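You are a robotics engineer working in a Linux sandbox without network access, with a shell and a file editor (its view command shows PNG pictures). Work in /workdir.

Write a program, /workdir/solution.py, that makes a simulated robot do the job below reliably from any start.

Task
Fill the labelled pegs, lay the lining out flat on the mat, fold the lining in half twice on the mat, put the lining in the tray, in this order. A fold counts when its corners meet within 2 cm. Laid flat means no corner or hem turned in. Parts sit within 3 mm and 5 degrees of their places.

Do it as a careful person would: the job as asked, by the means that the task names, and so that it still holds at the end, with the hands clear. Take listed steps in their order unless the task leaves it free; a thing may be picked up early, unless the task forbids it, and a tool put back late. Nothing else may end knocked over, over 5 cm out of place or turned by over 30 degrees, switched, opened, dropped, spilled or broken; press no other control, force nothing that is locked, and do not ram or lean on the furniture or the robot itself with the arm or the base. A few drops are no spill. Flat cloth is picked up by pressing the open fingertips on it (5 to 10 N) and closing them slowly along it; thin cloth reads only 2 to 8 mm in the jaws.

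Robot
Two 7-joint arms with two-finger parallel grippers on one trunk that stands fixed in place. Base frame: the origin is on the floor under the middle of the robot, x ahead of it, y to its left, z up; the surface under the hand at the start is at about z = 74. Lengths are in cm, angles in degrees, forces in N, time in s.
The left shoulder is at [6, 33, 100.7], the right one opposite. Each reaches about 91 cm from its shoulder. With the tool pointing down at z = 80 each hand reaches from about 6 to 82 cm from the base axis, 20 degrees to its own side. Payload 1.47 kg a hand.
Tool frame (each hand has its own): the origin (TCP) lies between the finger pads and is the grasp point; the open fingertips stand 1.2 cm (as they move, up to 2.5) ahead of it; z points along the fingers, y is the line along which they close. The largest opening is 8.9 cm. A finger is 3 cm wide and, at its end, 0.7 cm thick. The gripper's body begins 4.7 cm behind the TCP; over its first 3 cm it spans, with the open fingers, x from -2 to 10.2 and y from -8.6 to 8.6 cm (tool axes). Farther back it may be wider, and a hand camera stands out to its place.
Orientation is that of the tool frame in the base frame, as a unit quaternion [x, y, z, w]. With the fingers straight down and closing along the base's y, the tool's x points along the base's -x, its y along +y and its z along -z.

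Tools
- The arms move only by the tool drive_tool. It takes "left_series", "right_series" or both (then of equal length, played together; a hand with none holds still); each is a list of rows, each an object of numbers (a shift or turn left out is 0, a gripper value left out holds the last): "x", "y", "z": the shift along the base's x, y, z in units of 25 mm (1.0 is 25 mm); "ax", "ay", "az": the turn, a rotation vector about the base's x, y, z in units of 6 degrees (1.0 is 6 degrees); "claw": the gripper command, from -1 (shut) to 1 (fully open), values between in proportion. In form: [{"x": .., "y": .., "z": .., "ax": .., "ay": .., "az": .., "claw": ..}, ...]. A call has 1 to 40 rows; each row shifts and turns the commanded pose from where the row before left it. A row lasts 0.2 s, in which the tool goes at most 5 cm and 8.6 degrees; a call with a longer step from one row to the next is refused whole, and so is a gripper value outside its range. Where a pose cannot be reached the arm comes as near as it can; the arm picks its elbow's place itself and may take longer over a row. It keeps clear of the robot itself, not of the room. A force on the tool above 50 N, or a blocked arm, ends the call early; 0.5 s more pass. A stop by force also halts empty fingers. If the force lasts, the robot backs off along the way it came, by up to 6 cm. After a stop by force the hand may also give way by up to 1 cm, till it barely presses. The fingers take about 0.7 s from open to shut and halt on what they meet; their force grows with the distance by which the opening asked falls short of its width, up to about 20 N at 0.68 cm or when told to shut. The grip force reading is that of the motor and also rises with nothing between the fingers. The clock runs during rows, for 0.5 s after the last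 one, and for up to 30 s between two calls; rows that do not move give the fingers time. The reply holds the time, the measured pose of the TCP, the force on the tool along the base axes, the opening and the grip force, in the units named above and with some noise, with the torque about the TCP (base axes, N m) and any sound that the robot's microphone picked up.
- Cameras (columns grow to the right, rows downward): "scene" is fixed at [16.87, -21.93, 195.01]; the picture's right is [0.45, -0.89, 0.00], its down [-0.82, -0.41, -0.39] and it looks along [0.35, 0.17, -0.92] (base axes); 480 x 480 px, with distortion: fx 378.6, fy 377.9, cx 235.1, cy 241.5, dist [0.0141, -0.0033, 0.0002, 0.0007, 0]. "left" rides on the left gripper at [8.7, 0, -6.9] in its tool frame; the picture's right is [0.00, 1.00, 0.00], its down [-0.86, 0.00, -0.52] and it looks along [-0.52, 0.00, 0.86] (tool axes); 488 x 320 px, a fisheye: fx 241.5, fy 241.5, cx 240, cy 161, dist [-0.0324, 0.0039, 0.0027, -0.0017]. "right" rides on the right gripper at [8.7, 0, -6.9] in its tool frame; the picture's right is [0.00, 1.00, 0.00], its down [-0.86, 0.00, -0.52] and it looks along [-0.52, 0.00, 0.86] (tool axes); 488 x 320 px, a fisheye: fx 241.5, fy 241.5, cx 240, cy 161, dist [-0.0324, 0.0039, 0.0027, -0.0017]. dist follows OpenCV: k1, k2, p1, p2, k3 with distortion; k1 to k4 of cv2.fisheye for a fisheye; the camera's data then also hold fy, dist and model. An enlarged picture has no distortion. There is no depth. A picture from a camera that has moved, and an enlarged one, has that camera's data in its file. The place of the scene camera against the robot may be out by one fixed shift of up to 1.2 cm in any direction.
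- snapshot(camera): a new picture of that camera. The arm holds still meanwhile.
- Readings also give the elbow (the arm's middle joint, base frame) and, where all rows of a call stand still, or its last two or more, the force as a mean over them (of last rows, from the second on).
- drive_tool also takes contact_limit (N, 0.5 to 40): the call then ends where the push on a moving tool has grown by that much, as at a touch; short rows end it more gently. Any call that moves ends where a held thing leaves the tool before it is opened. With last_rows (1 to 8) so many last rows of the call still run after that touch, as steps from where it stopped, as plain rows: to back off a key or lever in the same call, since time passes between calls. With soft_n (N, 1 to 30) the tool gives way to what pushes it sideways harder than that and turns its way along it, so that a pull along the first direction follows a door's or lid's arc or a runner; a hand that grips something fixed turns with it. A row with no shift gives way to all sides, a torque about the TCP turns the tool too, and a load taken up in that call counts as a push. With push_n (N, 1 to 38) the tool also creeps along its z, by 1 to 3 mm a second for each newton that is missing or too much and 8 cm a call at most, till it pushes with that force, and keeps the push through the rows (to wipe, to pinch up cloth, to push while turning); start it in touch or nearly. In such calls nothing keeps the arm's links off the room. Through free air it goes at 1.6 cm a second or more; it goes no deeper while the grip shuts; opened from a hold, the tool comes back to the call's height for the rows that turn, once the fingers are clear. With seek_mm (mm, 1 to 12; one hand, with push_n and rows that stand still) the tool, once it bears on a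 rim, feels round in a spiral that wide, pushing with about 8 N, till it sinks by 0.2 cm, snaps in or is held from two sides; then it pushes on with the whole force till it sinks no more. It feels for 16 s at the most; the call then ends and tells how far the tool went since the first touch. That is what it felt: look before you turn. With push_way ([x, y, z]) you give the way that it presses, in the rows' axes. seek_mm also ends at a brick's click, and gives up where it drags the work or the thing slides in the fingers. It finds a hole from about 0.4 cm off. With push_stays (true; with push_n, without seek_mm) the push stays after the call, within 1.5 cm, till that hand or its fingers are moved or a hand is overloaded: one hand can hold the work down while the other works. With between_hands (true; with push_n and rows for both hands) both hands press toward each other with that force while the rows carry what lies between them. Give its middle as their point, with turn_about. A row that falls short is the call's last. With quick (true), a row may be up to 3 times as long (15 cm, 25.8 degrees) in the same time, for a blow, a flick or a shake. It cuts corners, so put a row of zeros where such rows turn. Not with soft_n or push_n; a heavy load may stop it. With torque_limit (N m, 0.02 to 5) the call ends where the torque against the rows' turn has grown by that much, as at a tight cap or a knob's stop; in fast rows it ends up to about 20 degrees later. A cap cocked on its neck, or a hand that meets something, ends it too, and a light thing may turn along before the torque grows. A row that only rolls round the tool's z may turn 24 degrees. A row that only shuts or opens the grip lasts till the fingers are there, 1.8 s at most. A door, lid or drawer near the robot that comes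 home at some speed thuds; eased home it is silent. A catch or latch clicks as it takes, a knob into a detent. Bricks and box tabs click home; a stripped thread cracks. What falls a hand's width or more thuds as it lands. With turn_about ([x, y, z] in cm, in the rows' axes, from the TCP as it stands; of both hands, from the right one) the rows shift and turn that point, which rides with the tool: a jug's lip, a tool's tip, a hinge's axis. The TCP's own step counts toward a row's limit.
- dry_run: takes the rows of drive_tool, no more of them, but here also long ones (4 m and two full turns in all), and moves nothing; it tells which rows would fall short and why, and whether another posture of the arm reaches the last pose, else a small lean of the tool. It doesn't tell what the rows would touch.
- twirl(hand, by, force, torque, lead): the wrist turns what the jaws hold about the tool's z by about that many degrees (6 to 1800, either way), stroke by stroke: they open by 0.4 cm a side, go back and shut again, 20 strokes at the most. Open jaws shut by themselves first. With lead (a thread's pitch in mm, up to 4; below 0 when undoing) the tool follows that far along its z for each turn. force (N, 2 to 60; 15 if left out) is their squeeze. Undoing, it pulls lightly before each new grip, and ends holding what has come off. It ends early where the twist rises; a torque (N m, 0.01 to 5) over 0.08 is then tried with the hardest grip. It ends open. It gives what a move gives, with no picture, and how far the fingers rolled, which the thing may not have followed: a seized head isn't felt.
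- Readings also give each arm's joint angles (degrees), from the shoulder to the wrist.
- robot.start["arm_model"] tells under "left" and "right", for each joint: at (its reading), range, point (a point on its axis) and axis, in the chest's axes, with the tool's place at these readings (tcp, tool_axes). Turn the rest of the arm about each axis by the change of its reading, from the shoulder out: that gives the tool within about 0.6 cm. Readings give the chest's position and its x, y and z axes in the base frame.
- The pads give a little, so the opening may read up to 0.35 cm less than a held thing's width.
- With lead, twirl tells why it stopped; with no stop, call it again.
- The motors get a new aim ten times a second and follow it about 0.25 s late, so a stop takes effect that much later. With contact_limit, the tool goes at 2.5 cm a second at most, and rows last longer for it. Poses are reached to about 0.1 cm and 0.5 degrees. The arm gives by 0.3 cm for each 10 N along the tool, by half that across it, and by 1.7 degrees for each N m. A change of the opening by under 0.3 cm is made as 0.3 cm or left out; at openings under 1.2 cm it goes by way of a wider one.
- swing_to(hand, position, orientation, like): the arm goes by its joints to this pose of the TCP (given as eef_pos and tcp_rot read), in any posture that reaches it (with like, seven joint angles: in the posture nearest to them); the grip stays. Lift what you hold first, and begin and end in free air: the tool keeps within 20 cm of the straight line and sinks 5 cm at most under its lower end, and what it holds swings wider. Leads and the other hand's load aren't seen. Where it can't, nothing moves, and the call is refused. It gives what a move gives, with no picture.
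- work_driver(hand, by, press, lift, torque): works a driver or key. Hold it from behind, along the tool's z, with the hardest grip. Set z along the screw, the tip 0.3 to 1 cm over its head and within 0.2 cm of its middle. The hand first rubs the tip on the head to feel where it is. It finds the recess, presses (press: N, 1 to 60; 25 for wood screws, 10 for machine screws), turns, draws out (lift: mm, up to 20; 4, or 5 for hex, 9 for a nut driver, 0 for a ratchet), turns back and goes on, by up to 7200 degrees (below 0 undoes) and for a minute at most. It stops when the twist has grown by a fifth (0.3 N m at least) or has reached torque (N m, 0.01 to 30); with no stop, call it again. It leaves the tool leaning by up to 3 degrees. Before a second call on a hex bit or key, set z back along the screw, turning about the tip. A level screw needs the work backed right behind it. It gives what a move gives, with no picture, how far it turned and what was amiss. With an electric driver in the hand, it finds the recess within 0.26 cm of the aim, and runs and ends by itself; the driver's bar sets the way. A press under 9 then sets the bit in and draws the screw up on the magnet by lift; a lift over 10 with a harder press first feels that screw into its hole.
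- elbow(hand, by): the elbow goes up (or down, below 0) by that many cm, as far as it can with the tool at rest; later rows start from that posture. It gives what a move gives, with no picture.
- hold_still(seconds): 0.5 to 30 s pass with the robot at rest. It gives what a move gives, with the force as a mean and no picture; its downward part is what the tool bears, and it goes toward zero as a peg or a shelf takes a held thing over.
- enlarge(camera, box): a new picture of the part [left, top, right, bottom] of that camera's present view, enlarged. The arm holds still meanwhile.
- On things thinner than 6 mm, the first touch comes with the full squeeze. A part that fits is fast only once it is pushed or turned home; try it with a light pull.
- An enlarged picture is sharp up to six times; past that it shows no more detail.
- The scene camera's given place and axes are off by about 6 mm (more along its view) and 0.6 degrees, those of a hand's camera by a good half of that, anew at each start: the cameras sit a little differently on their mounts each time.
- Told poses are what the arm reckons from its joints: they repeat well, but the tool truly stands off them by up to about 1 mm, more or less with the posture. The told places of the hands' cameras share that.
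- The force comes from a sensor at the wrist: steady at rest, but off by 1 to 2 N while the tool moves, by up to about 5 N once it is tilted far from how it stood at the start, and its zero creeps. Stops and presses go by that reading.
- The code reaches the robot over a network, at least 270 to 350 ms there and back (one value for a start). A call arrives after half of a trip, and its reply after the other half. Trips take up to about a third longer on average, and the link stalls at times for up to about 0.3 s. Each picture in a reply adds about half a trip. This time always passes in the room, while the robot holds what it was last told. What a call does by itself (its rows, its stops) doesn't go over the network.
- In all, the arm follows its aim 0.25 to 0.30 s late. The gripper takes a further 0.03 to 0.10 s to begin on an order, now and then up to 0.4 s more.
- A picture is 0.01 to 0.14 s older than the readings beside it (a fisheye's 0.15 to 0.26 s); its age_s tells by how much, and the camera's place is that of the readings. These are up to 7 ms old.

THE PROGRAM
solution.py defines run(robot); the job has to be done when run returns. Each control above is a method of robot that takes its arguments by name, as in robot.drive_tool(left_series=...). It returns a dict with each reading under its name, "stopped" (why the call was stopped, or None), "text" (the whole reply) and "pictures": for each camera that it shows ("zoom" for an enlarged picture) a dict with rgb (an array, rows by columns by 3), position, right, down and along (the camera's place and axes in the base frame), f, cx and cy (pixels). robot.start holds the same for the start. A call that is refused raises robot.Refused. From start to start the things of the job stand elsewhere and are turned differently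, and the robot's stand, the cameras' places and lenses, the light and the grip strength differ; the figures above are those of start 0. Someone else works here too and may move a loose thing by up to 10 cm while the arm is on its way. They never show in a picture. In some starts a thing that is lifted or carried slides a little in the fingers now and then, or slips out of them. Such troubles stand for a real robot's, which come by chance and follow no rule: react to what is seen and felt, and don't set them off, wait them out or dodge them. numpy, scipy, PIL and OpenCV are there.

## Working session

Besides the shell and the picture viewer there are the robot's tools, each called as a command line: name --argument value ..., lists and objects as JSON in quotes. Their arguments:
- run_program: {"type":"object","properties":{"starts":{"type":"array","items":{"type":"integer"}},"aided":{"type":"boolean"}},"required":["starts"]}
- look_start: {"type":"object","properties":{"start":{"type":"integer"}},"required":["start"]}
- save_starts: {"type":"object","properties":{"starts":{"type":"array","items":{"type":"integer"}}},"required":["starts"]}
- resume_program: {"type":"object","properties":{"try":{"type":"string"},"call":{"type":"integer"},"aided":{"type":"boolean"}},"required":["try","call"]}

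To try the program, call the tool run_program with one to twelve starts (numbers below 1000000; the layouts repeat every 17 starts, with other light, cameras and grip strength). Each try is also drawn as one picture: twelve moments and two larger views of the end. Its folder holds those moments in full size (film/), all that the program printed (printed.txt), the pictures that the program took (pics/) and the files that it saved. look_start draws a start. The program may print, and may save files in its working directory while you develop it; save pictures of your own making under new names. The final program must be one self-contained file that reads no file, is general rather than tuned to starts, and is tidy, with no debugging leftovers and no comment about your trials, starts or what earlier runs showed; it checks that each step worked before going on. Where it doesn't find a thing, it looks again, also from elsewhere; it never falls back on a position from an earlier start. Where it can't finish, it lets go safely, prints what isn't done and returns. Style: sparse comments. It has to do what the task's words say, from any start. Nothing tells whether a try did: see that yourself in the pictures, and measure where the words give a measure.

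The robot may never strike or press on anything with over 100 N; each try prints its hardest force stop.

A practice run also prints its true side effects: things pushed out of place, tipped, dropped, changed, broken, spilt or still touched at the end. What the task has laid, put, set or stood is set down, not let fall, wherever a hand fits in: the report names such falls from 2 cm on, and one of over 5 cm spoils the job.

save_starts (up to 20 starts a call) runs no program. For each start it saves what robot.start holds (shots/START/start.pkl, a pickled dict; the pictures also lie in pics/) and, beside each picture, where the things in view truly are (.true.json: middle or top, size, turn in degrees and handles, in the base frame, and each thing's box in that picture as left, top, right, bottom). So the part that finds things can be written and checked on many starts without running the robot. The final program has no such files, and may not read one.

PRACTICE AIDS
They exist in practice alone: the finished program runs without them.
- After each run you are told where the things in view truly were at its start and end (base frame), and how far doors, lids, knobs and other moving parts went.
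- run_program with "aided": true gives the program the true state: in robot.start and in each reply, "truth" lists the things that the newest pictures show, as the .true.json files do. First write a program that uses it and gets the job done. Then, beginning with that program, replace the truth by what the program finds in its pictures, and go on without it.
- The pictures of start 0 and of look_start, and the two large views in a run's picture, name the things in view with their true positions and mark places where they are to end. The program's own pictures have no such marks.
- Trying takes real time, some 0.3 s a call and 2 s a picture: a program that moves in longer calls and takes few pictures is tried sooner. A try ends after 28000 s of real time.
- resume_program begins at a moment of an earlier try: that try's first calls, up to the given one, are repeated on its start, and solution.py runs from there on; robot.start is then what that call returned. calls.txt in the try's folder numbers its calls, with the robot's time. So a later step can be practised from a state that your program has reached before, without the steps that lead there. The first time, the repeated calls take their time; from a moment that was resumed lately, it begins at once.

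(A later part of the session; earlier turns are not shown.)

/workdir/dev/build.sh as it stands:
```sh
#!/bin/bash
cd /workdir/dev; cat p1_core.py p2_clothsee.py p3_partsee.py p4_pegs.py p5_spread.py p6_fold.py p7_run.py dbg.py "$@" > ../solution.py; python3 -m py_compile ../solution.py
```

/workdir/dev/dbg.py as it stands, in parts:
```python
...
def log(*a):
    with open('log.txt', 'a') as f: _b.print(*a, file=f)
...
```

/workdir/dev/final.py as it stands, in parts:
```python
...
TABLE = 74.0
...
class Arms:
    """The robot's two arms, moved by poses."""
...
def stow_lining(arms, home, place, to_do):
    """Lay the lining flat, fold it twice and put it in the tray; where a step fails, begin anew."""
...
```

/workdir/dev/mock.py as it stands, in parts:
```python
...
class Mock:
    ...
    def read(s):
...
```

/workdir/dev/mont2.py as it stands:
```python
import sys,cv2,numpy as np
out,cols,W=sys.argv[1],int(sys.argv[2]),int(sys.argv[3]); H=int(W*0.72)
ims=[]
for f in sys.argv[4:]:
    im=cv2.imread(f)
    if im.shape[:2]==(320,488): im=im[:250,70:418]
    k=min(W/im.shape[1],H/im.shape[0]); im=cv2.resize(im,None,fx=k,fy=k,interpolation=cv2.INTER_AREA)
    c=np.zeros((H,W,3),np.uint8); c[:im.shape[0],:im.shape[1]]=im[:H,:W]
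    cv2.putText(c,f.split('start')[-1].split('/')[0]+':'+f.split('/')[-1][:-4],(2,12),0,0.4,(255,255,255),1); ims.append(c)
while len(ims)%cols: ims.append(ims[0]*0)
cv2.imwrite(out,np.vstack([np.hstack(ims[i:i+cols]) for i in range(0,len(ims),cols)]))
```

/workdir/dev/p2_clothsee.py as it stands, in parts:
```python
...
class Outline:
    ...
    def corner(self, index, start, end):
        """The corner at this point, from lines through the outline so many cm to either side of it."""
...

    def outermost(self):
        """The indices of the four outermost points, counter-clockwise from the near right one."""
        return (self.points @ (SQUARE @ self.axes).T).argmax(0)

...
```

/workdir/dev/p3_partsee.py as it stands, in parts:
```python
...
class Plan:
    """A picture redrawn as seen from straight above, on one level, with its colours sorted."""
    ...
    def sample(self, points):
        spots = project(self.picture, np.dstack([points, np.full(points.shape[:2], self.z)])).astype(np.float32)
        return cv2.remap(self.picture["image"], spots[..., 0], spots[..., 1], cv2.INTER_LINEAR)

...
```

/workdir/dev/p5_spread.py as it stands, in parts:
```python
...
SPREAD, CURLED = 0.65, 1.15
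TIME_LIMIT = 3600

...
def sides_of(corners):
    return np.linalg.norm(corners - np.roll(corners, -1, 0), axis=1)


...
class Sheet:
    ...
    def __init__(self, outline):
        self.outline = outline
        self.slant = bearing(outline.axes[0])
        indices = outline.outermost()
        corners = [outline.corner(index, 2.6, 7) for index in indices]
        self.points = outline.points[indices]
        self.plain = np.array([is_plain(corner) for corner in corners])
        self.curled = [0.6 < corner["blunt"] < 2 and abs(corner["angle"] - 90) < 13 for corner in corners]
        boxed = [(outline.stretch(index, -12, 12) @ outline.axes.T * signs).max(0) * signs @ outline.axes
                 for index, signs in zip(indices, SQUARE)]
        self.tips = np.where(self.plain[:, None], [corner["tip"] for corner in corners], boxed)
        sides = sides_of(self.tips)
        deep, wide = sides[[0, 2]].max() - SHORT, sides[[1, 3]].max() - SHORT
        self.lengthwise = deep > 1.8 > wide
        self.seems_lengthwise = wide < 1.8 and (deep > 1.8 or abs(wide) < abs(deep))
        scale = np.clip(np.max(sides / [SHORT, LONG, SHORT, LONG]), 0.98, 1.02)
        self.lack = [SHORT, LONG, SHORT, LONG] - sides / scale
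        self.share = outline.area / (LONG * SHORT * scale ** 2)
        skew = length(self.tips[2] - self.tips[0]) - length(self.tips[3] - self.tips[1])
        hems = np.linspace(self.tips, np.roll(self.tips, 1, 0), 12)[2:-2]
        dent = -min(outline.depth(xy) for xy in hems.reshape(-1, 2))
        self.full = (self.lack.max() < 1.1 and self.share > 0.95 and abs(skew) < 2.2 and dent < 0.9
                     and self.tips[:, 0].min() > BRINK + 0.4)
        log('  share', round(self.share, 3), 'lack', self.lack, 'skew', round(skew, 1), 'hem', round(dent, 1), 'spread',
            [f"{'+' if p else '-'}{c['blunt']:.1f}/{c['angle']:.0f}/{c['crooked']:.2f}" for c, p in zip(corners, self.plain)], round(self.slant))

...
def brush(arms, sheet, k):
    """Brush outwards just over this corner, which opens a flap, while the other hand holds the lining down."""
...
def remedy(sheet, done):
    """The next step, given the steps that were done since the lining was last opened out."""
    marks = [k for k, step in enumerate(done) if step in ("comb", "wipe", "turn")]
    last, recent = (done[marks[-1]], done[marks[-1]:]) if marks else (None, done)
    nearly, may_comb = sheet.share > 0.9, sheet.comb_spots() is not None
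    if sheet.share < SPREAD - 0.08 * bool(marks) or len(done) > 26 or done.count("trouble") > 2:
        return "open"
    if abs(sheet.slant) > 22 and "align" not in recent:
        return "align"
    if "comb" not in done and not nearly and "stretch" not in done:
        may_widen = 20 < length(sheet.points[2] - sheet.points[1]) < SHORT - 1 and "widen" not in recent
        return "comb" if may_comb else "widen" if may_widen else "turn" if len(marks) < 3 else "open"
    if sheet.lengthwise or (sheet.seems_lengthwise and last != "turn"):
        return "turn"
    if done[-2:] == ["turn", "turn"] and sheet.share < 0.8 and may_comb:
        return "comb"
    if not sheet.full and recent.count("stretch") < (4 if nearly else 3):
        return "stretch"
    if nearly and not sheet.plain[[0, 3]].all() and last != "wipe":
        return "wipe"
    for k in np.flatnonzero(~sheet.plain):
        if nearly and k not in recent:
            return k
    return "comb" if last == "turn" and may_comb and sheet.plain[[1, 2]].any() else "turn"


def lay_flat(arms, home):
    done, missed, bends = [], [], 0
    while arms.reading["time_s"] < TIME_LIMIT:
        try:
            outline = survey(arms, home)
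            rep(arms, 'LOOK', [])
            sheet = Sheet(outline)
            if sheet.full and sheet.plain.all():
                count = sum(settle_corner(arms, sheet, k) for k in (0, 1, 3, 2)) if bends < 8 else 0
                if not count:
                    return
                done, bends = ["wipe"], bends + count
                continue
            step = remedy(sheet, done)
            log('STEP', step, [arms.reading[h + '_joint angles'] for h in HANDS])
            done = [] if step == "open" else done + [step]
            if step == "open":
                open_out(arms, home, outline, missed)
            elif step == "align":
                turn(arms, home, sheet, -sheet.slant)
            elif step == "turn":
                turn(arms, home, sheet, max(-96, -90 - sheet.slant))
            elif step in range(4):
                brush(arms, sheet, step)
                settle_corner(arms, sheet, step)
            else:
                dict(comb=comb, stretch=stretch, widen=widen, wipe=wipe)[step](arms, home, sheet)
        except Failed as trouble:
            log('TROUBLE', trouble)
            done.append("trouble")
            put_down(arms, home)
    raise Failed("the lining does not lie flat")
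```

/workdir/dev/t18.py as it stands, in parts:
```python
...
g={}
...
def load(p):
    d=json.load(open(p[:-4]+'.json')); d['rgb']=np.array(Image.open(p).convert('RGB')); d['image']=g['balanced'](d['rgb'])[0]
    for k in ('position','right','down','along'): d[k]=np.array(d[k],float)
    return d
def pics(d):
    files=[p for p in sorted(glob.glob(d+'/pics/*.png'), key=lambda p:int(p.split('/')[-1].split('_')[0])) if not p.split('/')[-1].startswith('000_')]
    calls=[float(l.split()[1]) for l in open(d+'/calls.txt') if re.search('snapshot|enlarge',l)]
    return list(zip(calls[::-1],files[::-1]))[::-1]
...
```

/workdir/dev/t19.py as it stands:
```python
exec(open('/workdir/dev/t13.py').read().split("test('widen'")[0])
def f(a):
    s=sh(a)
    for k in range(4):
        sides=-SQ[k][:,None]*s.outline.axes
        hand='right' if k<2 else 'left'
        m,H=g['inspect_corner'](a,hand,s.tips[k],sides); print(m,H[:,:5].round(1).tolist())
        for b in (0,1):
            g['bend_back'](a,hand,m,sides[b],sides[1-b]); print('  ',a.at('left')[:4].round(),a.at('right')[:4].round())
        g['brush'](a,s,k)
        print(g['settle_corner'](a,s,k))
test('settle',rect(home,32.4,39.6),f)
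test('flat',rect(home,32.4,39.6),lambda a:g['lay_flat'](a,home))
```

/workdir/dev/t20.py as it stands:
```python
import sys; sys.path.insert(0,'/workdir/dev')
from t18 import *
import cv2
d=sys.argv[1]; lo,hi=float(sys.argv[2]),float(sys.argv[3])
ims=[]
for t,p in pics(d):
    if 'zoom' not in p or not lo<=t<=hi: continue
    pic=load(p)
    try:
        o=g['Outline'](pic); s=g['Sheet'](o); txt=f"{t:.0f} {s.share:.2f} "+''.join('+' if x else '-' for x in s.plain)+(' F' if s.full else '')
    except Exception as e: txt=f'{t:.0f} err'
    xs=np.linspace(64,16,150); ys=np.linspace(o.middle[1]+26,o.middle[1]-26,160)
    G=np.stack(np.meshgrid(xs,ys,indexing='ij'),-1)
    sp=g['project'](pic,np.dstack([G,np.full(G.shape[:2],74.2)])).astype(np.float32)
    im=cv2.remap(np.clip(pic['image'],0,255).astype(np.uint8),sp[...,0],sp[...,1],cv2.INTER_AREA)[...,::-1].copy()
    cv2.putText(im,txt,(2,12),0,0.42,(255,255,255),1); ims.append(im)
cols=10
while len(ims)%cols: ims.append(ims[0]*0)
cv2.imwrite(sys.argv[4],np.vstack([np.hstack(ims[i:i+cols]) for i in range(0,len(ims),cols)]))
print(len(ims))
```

View /workdir/tmp/c.png

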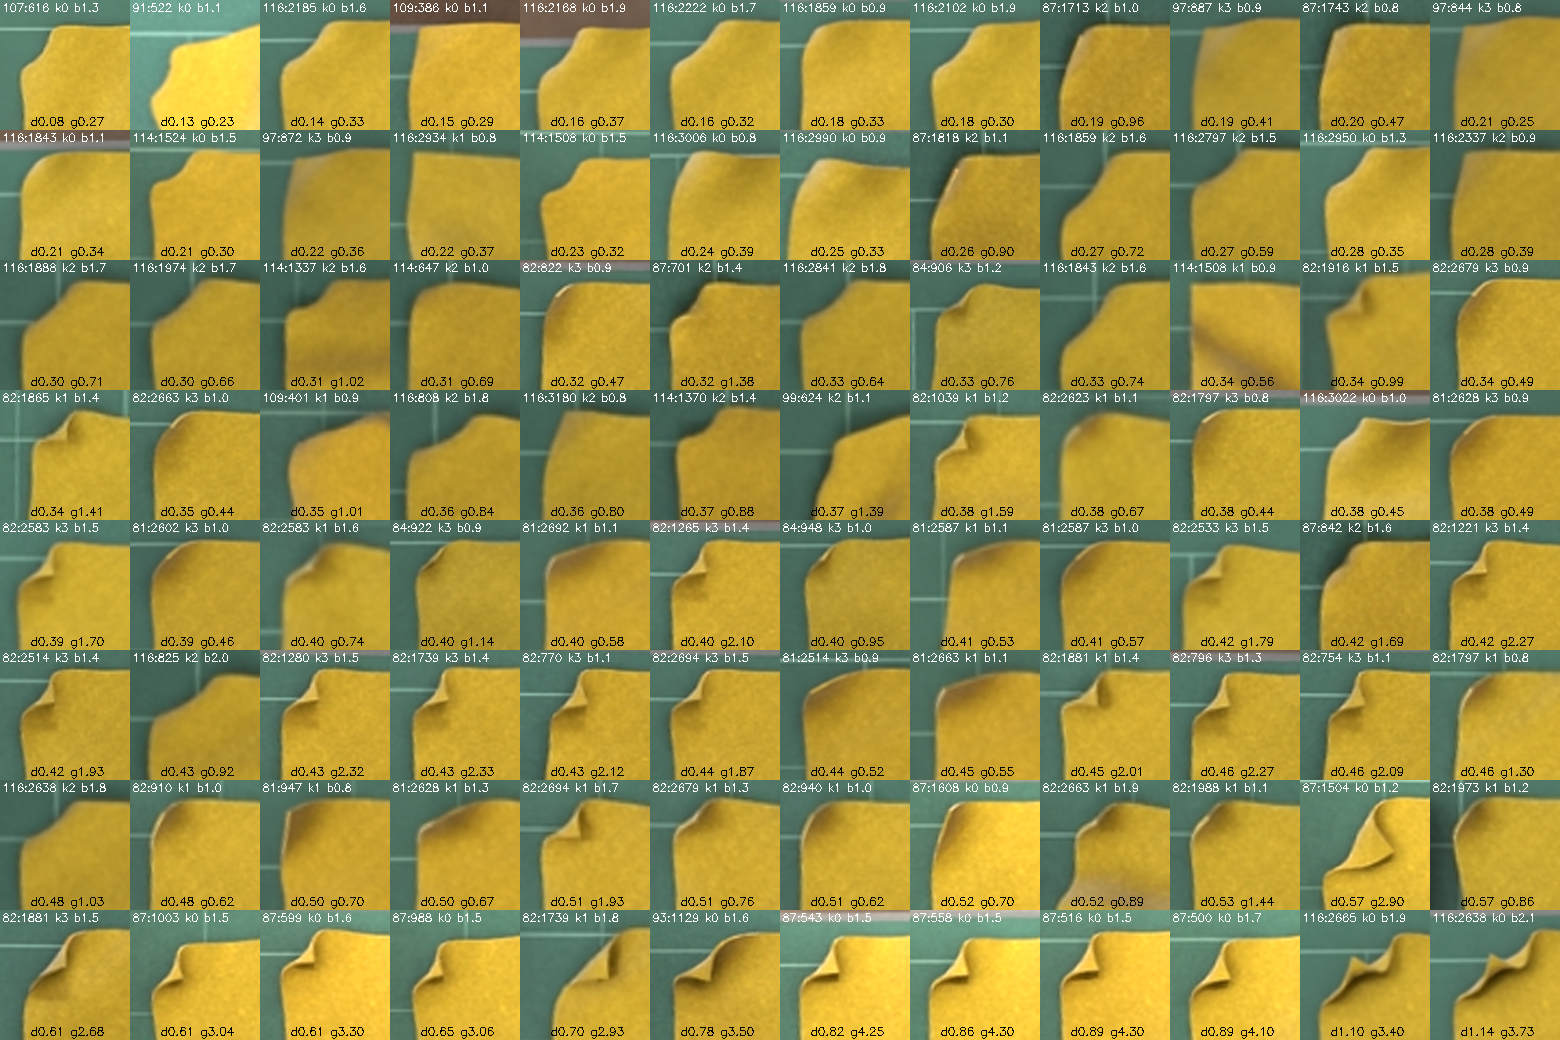

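```bash
cd /workdir; cp dev/p5_spread.py dev/old11_p5.py; cp dev/p2_clothsee.py dev/old11_p2.py; python3 - <<'EOF'
def sub(f, a, b):
    s = open(f).read(); assert s.count(a) == 1, (f, a, s.count(a)); open(f, 'w').write(s.replace(a, b))
sub('dev/p2_clothsee.py', '''    def outermost(self):
''', '''    def relief(self, tip, radius):
        """How dark the deepest shadow on the lining round this place is, and how sharp its sharpest inner edge."""
        plan = Plan(self.picture, tip, 7, TABLE + 0.2)
        outline = np.round((self.points - plan.grid[0, 0])[:, ::-1] / plan.cell).astype(np.int32)
        depth = ndimage.distance_transform_edt(cv2.fillPoly(np.zeros_like(plan.near, np.uint8), [outline], 1), plan.cell)
        zone = np.linalg.norm(plan.grid - tip, axis=-1) < radius
        if not (zone & (depth > 0.45)).any():
            return 0.0, 0.0
        light = np.log(np.maximum(plan.sample(plan.grid)[..., 0], 5))
        shadow = np.median(light[depth > 0.45]) - ndimage.gaussian_filter(light, 0.8)[zone & (depth > 0.35)].min()
        return shadow, ndimage.gaussian_gradient_magnitude(light, 0.8)[zone & (depth > 0.45)].max() / plan.cell

    def outermost(self):
''')
sub('dev/p5_spread.py', '''        self.curled = [0.6 < corner["blunt"] < 2 and abs(corner["angle"] - 90) < 13 for corner in corners]
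''', '')
sub('dev/p5_spread.py', '''        sides = sides_of(self.tips)
        deep, wide''', '''        self.blunt, angles = np.array([(corner["blunt"], corner["angle"]) for corner in corners]).T
        shadow, edge = np.array([outline.relief(tip, 2 + 2 * blunt) for tip, blunt in zip(self.tips, self.blunt)]).T
        self.flap = edge > 1.3
        self.curled = (self.blunt > np.where(shadow > 0.3, 0.6, 1.15)) & (self.blunt < 2) & (abs(angles - 90) < 13)
        sides = sides_of(self.tips)
        deep, wide''')
sub('dev/p5_spread.py', '''for c, p in zip(corners, self.plain)], round(self.slant))''', '''for c, p in zip(corners, self.plain)], round(self.slant), shadow.round(2).tolist(), edge.round(1).tolist())''')
sub('dev/p5_spread.py', ''' or len(done) > 26 or done.count''', ''' or done.count''')
sub('dev/p5_spread.py', '''    done, missed, bends = [], [], 0
''', '''    done, missed, bends, patience = [], [], 0, PATIENCE
''')
sub('dev/p5_spread.py', '''            step = remedy(sheet, done)
''', '''            if sheet.share > 0.95:
                patience = np.clip(len(done) + 12, PATIENCE, 60)
            step = remedy(sheet, done) if len(done) <= patience else "open"
''')
sub('dev/p5_spread.py', '''            done = [] if step == "open" else done + [step]
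            if step == "open":
''', '''            done.append(step)
            if step == "open":
                done, patience = [], PATIENCE
''')
sub('dev/p5_spread.py', '''                brush(arms, sheet, step)
''', '''                if sheet.flap[step] or (sheet.blunt[step] > 1.15 and len(done) > PATIENCE):
                    brush(arms, sheet, step)
''')
sub('dev/p5_spread.py', 'TIME_LIMIT = 3600', 'PATIENCE, TIME_LIMIT = 26, 5400')
EOF
cat > dev/t27.py <<'EOF'
import sys,time; sys.path.insert(0,'/workdir/dev')
from t18 import *
L=[]; g['log']=lambda *a:L.append(a)
for d,ts in (('runs/081_start116',[841,1859,2136,2152,2185,2321,2337,2665,3022,3180]),('runs/076_start82',[1221,1865,2663]),('runs/076_start87',[500,701,842]),('runs/081_start114',[1337,1524])):
    P=[(t,p) for t,p in pics(d) if 'zoom' in p]
    for t0 in ts:
        t,p=min(P,key=lambda q:abs(q[0]-t0)); o=g['Outline'](load(p)); t1=time.time(); s=g['Sheet'](o)
        print(d[-3:],t0,s.blunt,L[-1][-2],L[-1][-1],s.flap*1,s.curled*1,round(time.time()-t1,2))
n=0
for d in ['runs/081_start116','runs/081_start113']:
    for t,p in pics(d):
        if t<250: continue
        try: o=g['Outline'](load(p))
        except g['Failed']: continue
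        g['Sheet'](o); n+=1
print('no crash on',n)
EOF
timeout 400 python3 dev/t27.py; python3 dev/t20.py runs/081_start110 0 4000 tmp/a.png;  python3 dev/t20.py runs/081_start113 0 4000 tmp/b.png; python3 dev/t20.py runs/081_start105 0 4000 tmp/c.png; python3 -c "
import cv2,numpy as np
cv2.imwrite('tmp/m.png',np.vstack([cv2.imread(f'tmp/{n}.png') for n in 'abc']))"
```

```text
116 841 [0.8 0.3 2.  0.1] [0.5899999737739563, 0.11999999731779099, 0.18000000715255737, 0.10999999940395355] [1.0, 0.4000000059604645, 0.5, 0.20000000298023224] [0 0 0 0] [1 0 1 0] 0.05
116 1859 [0.9 0.  1.6 0.3] [0.15000000596046448, 0.1599999964237213, 0.1599999964237213, 0.18000000715255737] [0.30000001192092896, 0.6000000238418579, 0.4000000059604645, 0.30000001192092896] [0 0 0 0] [0 0 1 0] 0.03
116 2136 [0.9 0.2 0.6 0. ] [0.2199999988079071, 0.14000000059604645, 0.1599999964237213, 0.05999999865889549] [0.4000000059604645, 0.5, 0.4000000059604645, 0.20000000298023224] [0 0 0 0] [0 0 0 0] 0.03
116 2152 [0.8 0.5 0.7 0.1] [0.20999999344348907, 0.11999999731779099, 0.14000000059604645, 0.05000000074505806] [0.4000000059604645, 0.30000001192092896, 0.4000000059604645, 0.20000000298023224] [0 0 0 0] [0 0 0 0] 0.03
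116 2185 [1.6 0.3 0.6 0.1] [0.09000000357627869, 0.14000000059604645, 0.10000000149011612, 0.019999999552965164] [0.30000001192092896, 0.5, 0.30000001192092896, 0.20000000298023224] [0 0 0 0] [1 0 0 0] 0.02
116 2321 [0.7 0.2 0.8 0. ] [0.09000000357627869, 0.07999999821186066, 0.23000000417232513, 0.03999999910593033] [0.30000001192092896, 0.30000001192092896, 0.800000011920929, 0.20000000298023224] [0 0 0 0] [0 0 0 0] 0.04
116 2337 [0.7 0.2 0.9 0.1] [0.07999999821186066, 0.07999999821186066, 0.17000000178813934, 0.05000000074505806] [0.30000001192092896, 0.20000000298023224, 0.30000001192092896, 0.20000000298023224] [0 0 0 0] [0 0 0 0] 0.02
116 2665 [1.9 0.2 1.8 0.1] [1.100000023841858, 0.09000000357627869, 0.18000000715255737, 0.07000000029802322] [3.4000000953674316, 0.30000001192092896, 0.699999988079071, 0.30000001192092896] [1 0 0 0] [1 0 1 0] 0.04
116 3022 [1.  0.4 0.2 0. ] [0.3700000047683716, 0.15000000596046448, 0.11999999731779099, 0.029999999329447746] [0.4000000059604645, 0.20000000298023224, 0.20000000298023224, 0.20000000298023224] [0 0 0 0] [1 0 0 0] 0.03
116 3180 [0.3 0.6 0.8 0.2] [0.05000000074505806, 0.15000000596046448, 0.17000000178813934, 0.05999999865889549] [0.20000000298023224, 0.699999988079071, 0.30000001192092896, 0.20000000298023224] [0 0 0 0] [0 0 0 0] 0.04
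t82 1221 [0.7 0.1 0.5 1.4] [0.07, 0.0, 0.08, 0.41] [0.3, 0.0, 0.3, 2.3] [0 0 0 1] [0 0 0 1] 0.04
t82 1865 [0.2 1.4 0.3 1.5] [0.05000000074505806, 0.3400000035762787, 0.17000000178813934, 0.6100000143051147] [0.20000000298023224, 1.399999976158142, 0.4000000059604645, 1.7000000476837158] [0 1 0 1] [0 1 0 1] 0.04
t82 2663 [0.3 1.9 0.4 1. ] [0.07000000029802322, 0.5400000214576721, 0.07000000029802322, 0.3499999940395355] [0.30000001192092896, 0.8999999761581421, 0.20000000298023224, 0.4000000059604645] [0 0 0 0] [0 1 0 1] 0.04
t87 500 [1.7 0.4 0.2 0.2] [0.8799999952316284, 0.05000000074505806, 0.07999999821186066, 0.05000000074505806] [4.099999904632568, 0.20000000298023224, 0.30000001192092896, 0.30000001192092896] [1 0 0 0] [1 0 0 0] 0.04
t87 701 [0.3 0.2 1.4 0.2] [0.07000000029802322, 0.15000000596046448, 0.23999999463558197, 0.09000000357627869] [0.30000001192092896, 0.30000001192092896, 0.800000011920929, 0.20000000298023224] [0 0 0 0] [0 0 1 0] 0.04
t87 842 [0.2 0.2 1.6 0.3] [0.07000000029802322, 0.05000000074505806, 0.27000001072883606, 0.05000000074505806] [0.30000001192092896, 0.30000001192092896, 0.800000011920929, 0.30000001192092896] [0 0 0 0] [0 0 1 0] 0.04
114 1337 [1.8 0.3 1.6 0.4] [0.10999999940395355, 0.07999999821186066, 0.23000000417232513, 0.11999999731779099] [0.30000001192092896, 0.30000001192092896, 0.699999988079071, 0.30000001192092896] [0 0 0 0] [1 0 1 0] 0.04
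114 1524 [1.5 0.3 0.2 0.2] [0.10999999940395355, 0.12999999523162842, 0.12999999523162842, 0.10999999940395355] [0.30000001192092896, 0.30000001192092896, 0.5, 0.20000000298023224] [0 0 0 0] [1 0 0 0] 0.04
no crash on 320
10
30
20
```

View /workdir/tmp/m.png

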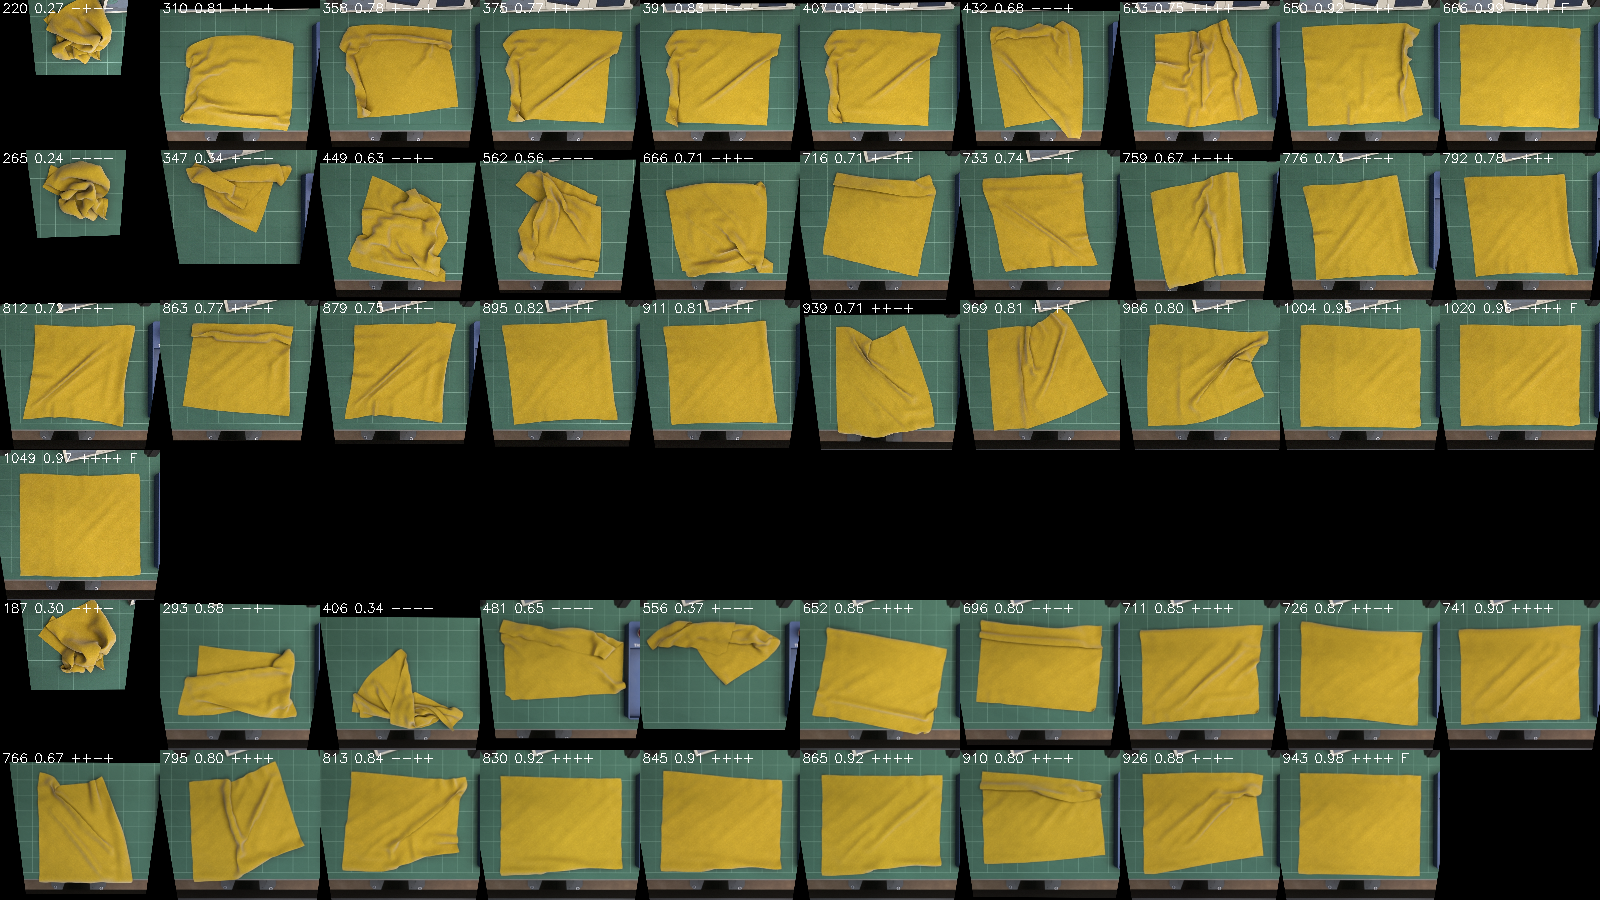

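```bash
cd /workdir; cat > dev/e54.py <<'EOF'
class _Late(Exception): pass
_survey = survey
def survey(arms, home):
    if arms.reading['time_s'] > 841 + 650: raise _Late()
    return _survey(arms, home)
def run(robot):
    arms = Arms(robot)
    try:
        stow_lining(arms, np.array([40, 4.5]), np.array([41.5, -32]), list('abc'))
    except Exception:
        import traceback; log(traceback.format_exc())
EOF
dev/build.sh e54.py; awk '$2>428 && $2<636' runs/081_start110/calls.txt | awk '{printf "%s:%s%s ", $1,$2,substr($4,1,2)}'; python3 dev/mont2.py tmp/m.png 5 300 $(python3 - <<'EOF'
import sys; sys.path.insert(0,'/workdir/dev')
from t18 import *
print(' '.join(p for t,p in pics('runs/081_start110') if 430<t<635))
EOF
)
```

```text
199:430.9dr 200:431.3sn 201:431.9en 202:438.2dr 203:440.1dr 204:449.0dr 205:450.5dr 206:452.2dr 207:457.5dr 208:457.8sn 209:460.0dr 210:460.4sn 211:465.6dr 212:467.5dr 213:476.5dr 214:478.0dr 215:479.7dr 216:483.9dr 217:486.3sw 218:488.8dr 219:489.2sn 220:490.6dr 221:490.9sn 222:495.1dr 223:497.0dr 224:502.1dr 225:503.9dr 226:508.2dr 227:508.6sn 228:510.0dr 229:510.4sn 230:515.7dr 231:517.6dr 232:526.5dr 233:528.6dr 234:530.3dr 235:534.4dr 236:537.9sw 237:539.6dr 238:542.5sw 239:545.8dr 240:546.2sn 241:547.7dr 242:548.0sn 243:554.0dr 244:556.7dr 245:565.6dr 246:566.9dr 247:568.6dr 248:572.7dr 249:574.9sw 250:577.4dr 251:577.7sn 252:579.2dr 253:579.6sn 254:584.8dr 255:586.7dr 256:595.2dr 257:596.9dr 258:601.0dr 259:603.2sw 260:604.9dr 261:607.3sw 262:610.6dr 263:611.0sn 264:613.2dr 265:613.5sn 266:618.1dr 267:619.8dr 268:626.7dr 269:628.4dr 270:632.3dr 271:632.6sn 272:633.3en 
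```

View /workdir/tmp/m.png

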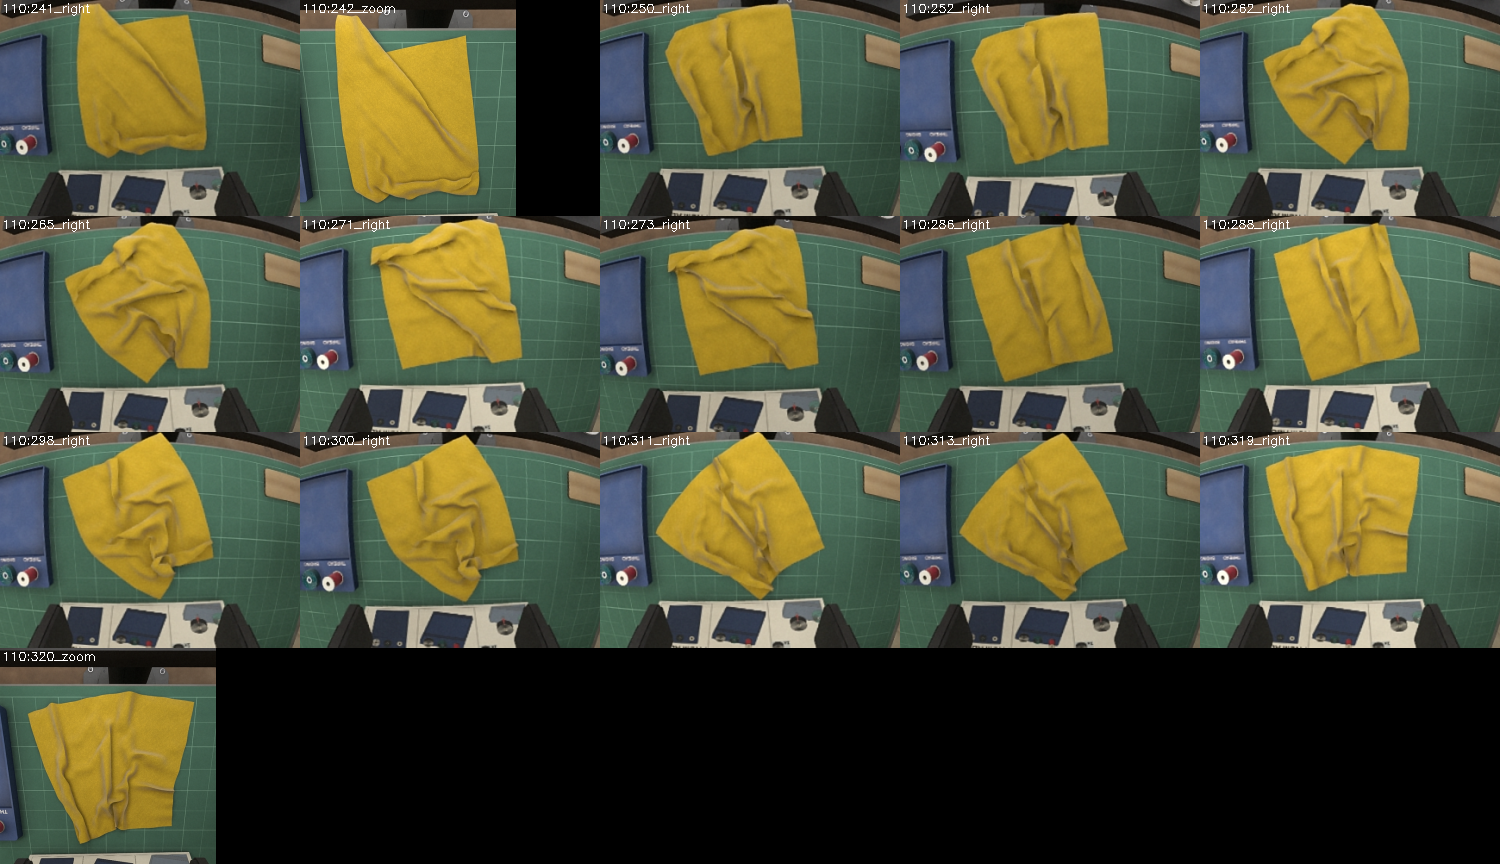

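resume_program --try "081_start116" --call 332 --aided true

```text
start 116: the program ran to its end; ended at 1548 s after 252 calls; force stops 0; side effects: none; picture: runs/086_start116/film.png
truly, at the start (base frame, cm): spool of red thread middle [30.0, 19.1, 75.7], turned -6.0 degrees; roll of teal binding middle [26.8, 44.1, 75.8], turned 109.0 degrees; roll of black webbing middle [34.5, 32.9, 75.8], turned 173.0 degrees; lining middle [52.2, 35.8, 75.8], its own corners [[50.3, 40.8, 74.1], [42.7, 30.3, 75.5], [60.5, 33.6, 74.1], [57.9, 48.4, 74.1]], 23% lying open; mat top [54.5, 2.0, 74.0], turned -90.0 degrees; tray top [37.7, -32.0, 74.5], turned -90.0 degrees; trimmings board middle [29.9, 35.2, 74.4], turned -96.0 degrees; leaflet middle [70.0, -6.5, 87.3], turned -87.0 degrees; tray middle [41.5, -32.0, 76.5], turned -90.0 degrees
truly, at the end (base frame, cm): spool of red thread middle [52.8, -23.5, 79.3], turned -160.0 degrees; roll of teal binding middle [52.9, -31.6, 77.8], turned 111.0 degrees; roll of black webbing middle [53.0, -39.8, 78.0], turned 172.0 degrees; lining middle [37.4, -30.5, 74.9], its own corners [[30.2, -40.8, 74.6], [30.5, -39.9, 74.7], [29.8, -39.7, 74.6], [30.3, -40.3, 75.3]], 26% lying open; mat top [54.5, 2.0, 74.0], turned -90.0 degrees; tray top [37.8, -31.8, 74.5], turned -90.0 degrees; tray middle [41.6, -31.7, 76.5], turned -90.0 degrees; trimmings board middle [28.3, 46.8, 74.4], turned -90.0 degrees
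```

```bash
cd /workdir; d=$(ls -d runs/*_start116 | tail -1); grep  "share\|STEP\|close\|gaps\|CHECK\|WIDTH\|ANEW\|TROUBLE\|Error\|Late" $d/log.txt | sed 's/STEP \([a-z0-9]*\) .*/STEP \1/; s/\(\.[0-9][0-9]\)[0-9]*/\1/g' | cut -c1-215
```

```text
  share 0.99 lack [0.  0.  0.2 0.1] skew 0.7 hem 0.5 spread ['+0.8/88/0.10', '+0.4/90/0.08', '-1.9/84/0.16', '+0.0/90/0.04'] -1 [0.56, 0.12, 0.17, 0.10] [1.0, 0.5, 0.60, 0.20]
STEP 2
  close 2 [56.9 23.3] 0 heights -1.08 [-1.3 -0.8  0.1  0.3] [0.2 0.3 0.7 0.6]
  share 0.97 lack [-0.3  0.4  0.3 -0.1] skew 1.6 hem 0.5 spread ['-0.9/88/0.09', '+0.4/91/0.07', '-1.7/87/0.17', '+0.0/89/0.04'] -1 [0.61, 0.10, 0.18, 0.10] [1.0, 0.40, 0.40, 0.20]
STEP wipe
  share 0.98 lack [ 0.1  0.7 -0.3  0.8] skew 0.3 hem 0.6 spread ['+0.7/89/0.08', '+0.3/89/0.04', '-1.9/86/0.07', '+0.1/92/0.04'] -2 [0.55, 0.12, 0.14, 0.09] [0.89, 0.40, 0.40, 0.20]
STEP 2
  close 2 [57.7 22.9] 0 heights -1.45 [-1.4 -0.7 -0.  -0. ] [-0.1 -0.1  0.4  0.4]
  share 0.98 lack [ 0.2  0.7 -0.3  0.8] skew 0.3 hem 0.7 spread ['+0.8/89/0.09', '+0.3/90/0.04', '-1.9/85/0.08', '+0.0/91/0.04'] -2 [0.52, 0.10, 0.17, 0.11] [0.89, 0.40, 0.5, 0.30]
STEP turn
  share 0.75 lack [-2.5 12.3 -3.6  7.7] skew 3.8 hem 3.5 spread ['+0.6/80/0.04', '-1.4/99/0.21', '+0.5/77/0.02', '+0.5/86/0.14'] 1 [0.03, 0.20, 0.05, 0.17] [0.20, 0.30, 0.40, 0.80]
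STEP widen
  share 0.87 lack [-3.3  6.8 -0.2  7.3] skew 0.4 hem 0.6 spread ['+0.6/83/0.06', '-1.6/92/0.07', '+0.3/90/0.09', '+0.4/92/0.07'] 4 [0.17, 0.37, 0.28, 0.21] [0.60, 0.89, 1.0, 0.60]
STEP comb
  share 0.86 lack [-3.2  6.9 -1.6  7.1] skew -1.1 hem 1.2 spread ['+0.3/93/0.03', '-1.7/91/0.12', '-1.2/75/0.23', '-0.9/86/0.08'] 0 [0.02, 0.28, 0.31, 0.28] [0.30, 0.80, 1.39, 0.5]
STEP turn
  share 0.90 lack [-0.4  5.  -0.2  2.3] skew 0.3 hem 1.0 spread ['-1.8/90/0.09', '-1.0/83/0.13', '+0.8/89/0.08', '+0.2/91/0.03'] -1 [0.03, 0.28, 0.20, 0.05] [0.30, 1.10, 0.40, 0.20]
STEP stretch
  share 0.94 lack [-0.1  3.4 -0.2  1.2] skew 1.1 hem 0.5 spread ['-1.8/88/0.05', '+0.5/87/0.05', '+0.1/91/0.04', '+0.3/90/0.03'] 0 [0.07, 0.25, 0.18, 0.05] [0.30, 1.0, 0.80, 0.20]
STEP stretch
  share 0.93 lack [ 0.7  3.2 -0.5  1.2] skew 1.2 hem 0.4 spread ['-1.8/88/0.04', '+0.6/85/0.05', '+0.1/89/0.06', '+0.2/90/0.03'] 0 [0.07, 0.25, 0.07, 0.05] [0.30, 1.10, 0.20, 0.20]
STEP stretch
  share 0.93 lack [ 0.4  3.3 -0.3  1.2] skew 1.1 hem 0.3 spread ['-1.9/87/0.04', '+0.5/88/0.04', '+0.2/90/0.06', '+0.2/91/0.04'] 0 [0.07, 0.21, 0.14, 0.07] [0.30, 1.0, 0.30, 0.20]
STEP stretch
  share 0.94 lack [ 0.3  3.3 -0.3  1.2] skew 1.1 hem 0.3 spread ['-1.8/87/0.05', '+0.5/86/0.06', '+0.2/90/0.03', '+0.2/91/0.03'] 0 [0.07, 0.28, 0.10, 0.05] [0.30, 1.10, 0.20, 0.20]
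STEP wipe
  share 0.99 lack [ 0.3  0.7 -0.7  0.5] skew 0.1 hem 0.4 spread ['+0.4/91/0.03', '+0.2/94/0.07', '+0.3/87/0.04', '+0.2/90/0.04'] -2 [0.03, 0.15, 0.11, 0.03] [0.30, 0.40, 0.40, 0.20]
  close 0 [ 23.2 -15.5] 0 heights -0.62 [-0.2 -0.   0.1  0.1] [-0.4 -0.3 -0.1 -0.1]
  close 1 [ 56.2 -16.5] 0 heights 0.75 [ 0.6  0.4  0.2 -0. ] [ 0.2 -0.2 -0.2  0.2]
  close 3 [24.  24.1] 0 heights -0.46 [-0.2 -0.2 -0.  -0.1] [-0.3 -0.2  0.1  0.1]
  close 2 [57.7 22.6] 0 heights 1.37 [0.6 0.5 0.3 0.1] [0.7 0.7 0.4 0.1]
  close 2 [58.  22.9] 1 heights 0.07 [0.1 0.4 0.3 0.1] [-0.1  0.1  0.1  0. ]
  share 0.99 lack [ 0.3  0.8 -0.2  0.5] skew -0.3 hem 0.2 spread ['+0.4/91/0.03', '+0.1/92/0.07', '+0.3/93/0.06', '+0.2/91/0.03'] -2 [0.01, 0.15, 0.10, 0.05] [0.30, 0.5, 0.20, 0.20]
  close 0 [ 23.4 -15.2] 0 heights -0.68 [-0.3  0.   0.1  0. ] [-0.4 -0.4 -0.1 -0.1]
  close 1 [ 56.2 -16.5] 0 heights 0.71 [ 0.5  0.2 -0.  -0.1] [ 0.2 -0.2 -0.2  0.2]
  close 3 [24.6 24.5] 0 heights -0.32 [-0.1 -0.1 -0.  -0.1] [-0.3 -0.2 -0.   0.1]
  close 2 [58.1 22.8] 0 heights -0.07 [-0.1  0.3  0.3  0.1] [ 0.   0.1  0.1 -0.1]
FLAT t 1278.9 gaps [39.1, 38.8, 32.2, 32.2, 50.8, 50.3] open 1.0 top 75.3 [[25.1,24.3,74.1],[23.6,-14.8,74.1],[55.7,-16.2,75.3],[57.3,22.6,74.2]]
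FOLD1 t 1310.2 gaps [39.0, 39.3, 0.5, 0.6, 39.6, 38.7] open 0.53 top 74.9 [[33.8,24.4,74.7],[33.6,-14.6,74.3],[33.7,-15.2,74.1],[34.1,24.1,74.4]]
WIDTHS [16.38, 16.36, 16.33]
CHECK [0.1 0.5 0.1 0.4] [0.32, 0.25] [np.float64(0.32), np.float64(0.53), np.float64(0.34), np.float64(0.25)]
SLIDE t 1355.8 gaps [39.1, 39.4, 0.5, 0.7, 39.8, 38.7] open 0.5 top 74.9 [[36.9,58.1,73.7],[37.3,19.0,74.3],[37.3,18.3,74.1],[37.2,57.7,73.6]]
FOLD2 t 1389.3 gaps [1.2, 0.6, 0.7, 0.6, 0.6, 1.0] open 0.25 top 76.1 [[37.3,17.7,74.1],[37.2,18.9,74.2],[37.3,18.3,74.1],[37.4,18.1,74.7]]
CHECK [-0.2  0.5  0.7  0.1] [0.29] [np.float64(0.29), np.float64(0.53), np.float64(0.31), np.float64(0.28)]
SLIDE t 1473.3 gaps [1.2, 0.6, 0.7, 0.7, 0.5, 1.0] open 0.25 top 75.7 [[37.1,38.5,74.1],[37.1,39.7,74.2],[37.2,39.0,74.1],[37.3,38.9,74.7]]
LAID t 1508.0 gaps [1.0, 1.0, 0.9, 0.7, 1.2, 0.7] open 0.26 top 76.5 [[29.2,-23.3,74.6],[29.5,-22.4,74.7],[28.8,-22.2,74.6],[29.3,-22.8,75.3]]
TRAY t 1547.6 gaps [1.0, 1.0, 0.9, 0.7, 1.2, 0.7] open 0.26 top 76.5 [[30.2,-40.8,74.6],[30.5,-39.9,74.7],[29.8,-39.7,74.6],[30.3,-40.3,75.3]]
CHECK [-0.1  0.8  0.7  0.9] [] [np.float64(0.4), np.float64(0.16), np.float64(0.29), np.float64(0.25)]
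```

```bash
cd /workdir; python3 - <<'EOF'
def sub(f, a, b):
    s = open(f).read(); assert s.count(a) == 1, (f, a, s.count(a)); open(f, 'w').write(s.replace(a, b))
sub('dev/p2_clothsee.py', '''        depth = ndimage.distance_transform_edt(cv2.fillPoly(np.zeros_like(plan.near, np.uint8), [outline], 1), plan.cell)
''', '''        inside = cv2.fillPoly(np.zeros(plan.grid.shape[:2], np.uint8), [outline], 1)
        depth = ndimage.distance_transform_edt(inside, plan.cell)
''')
EOF
python3 dev/strip.py dev/final.py; python3 dev/t19.py 2>&1 | grep -v J7 | tail -2; timeout 200 python3 dev/t27.py | tail -3 | cut -c1-60; cp dev/final.py solution.py; cp dev/final.py dev/final_v2.py; python3 -m py_compile solution.py; diff dev/final_v1.py solution.py
```

```text
undefined set()
long lines []
1504 lines
settle ok 303
flat ok 38
114 1337 [1.8 0.3 1.6 0.4] [0.10999999940395355, 0.079999998
114 1524 [1.5 0.3 0.2 0.2] [0.10999999940395355, 0.129999995
no crash on 320
329a330,342
>     def relief(self, tip, radius):
>         """How dark the deepest shadow on the lining round this place is, and how sharp its sharpest inner edge."""
>         plan = Plan(self.picture, tip, 7, TABLE + 0.2)
>         outline = np.round((self.points - plan.grid[0, 0])[:, ::-1] / plan.cell).astype(np.int32)
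>         inside = cv2.fillPoly(np.zeros(plan.grid.shape[:2], np.uint8), [outline], 1)
>         depth = ndimage.distance_transform_edt(inside, plan.cell)
>         zone = np.linalg.norm(plan.grid - tip, axis=-1) < radius
>         if not (zone & (depth > 0.45)).any():
>             return 0.0, 0.0
>         light = np.log(np.maximum(plan.sample(plan.grid)[..., 0], 5))
>         shadow = np.median(light[depth > 0.45]) - ndimage.gaussian_filter(light, 0.8)[zone & (depth > 0.35)].min()
>         return shadow, ndimage.gaussian_gradient_magnitude(light, 0.8)[zone & (depth > 0.45)].max() / plan.cell
> 
715c728
< TIME_LIMIT = 3600
---
> PATIENCE, TIME_LIMIT = 26, 5400
1023d1035
<         self.curled = [0.6 < corner["blunt"] < 2 and abs(corner["angle"] - 90) < 13 for corner in corners]
1026a1039,1042
>         self.blunt, angles = np.array([(corner["blunt"], corner["angle"]) for corner in corners]).T
>         shadow, edge = np.array([outline.relief(tip, 2 + 2 * blunt) for tip, blunt in zip(self.tips, self.blunt)]).T
>         self.flap = edge > 1.3
>         self.curled = (self.blunt > np.where(shadow > 0.3, 0.6, 1.15)) & (self.blunt < 2) & (abs(angles - 90) < 13)
1204c1220
<     if sheet.share < SPREAD - 0.08 * bool(marks) or len(done) > 26 or done.count("trouble") > 2:
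---
>     if sheet.share < SPREAD - 0.08 * bool(marks) or done.count("trouble") > 2:
1226c1242
<     done, missed, bends = [], [], 0
---
>     done, missed, bends, patience = [], [], 0, PATIENCE
1237,1238c1253,1256
<             step = remedy(sheet, done)
<             done = [] if step == "open" else done + [step]
---
>             if sheet.share > 0.95:
>                 patience = np.clip(len(done) + 12, PATIENCE, 60)
>             step = remedy(sheet, done) if len(done) <= patience else "open"
>             done.append(step)
1239a1258
>                 done, patience = [], PATIENCE
1246c1265,1266
<                 brush(arms, sheet, step)
---
>                 if sheet.flap[step] or (sheet.blunt[step] > 1.15 and len(done) > PATIENCE):
>                     brush(arms, sheet, step)
```

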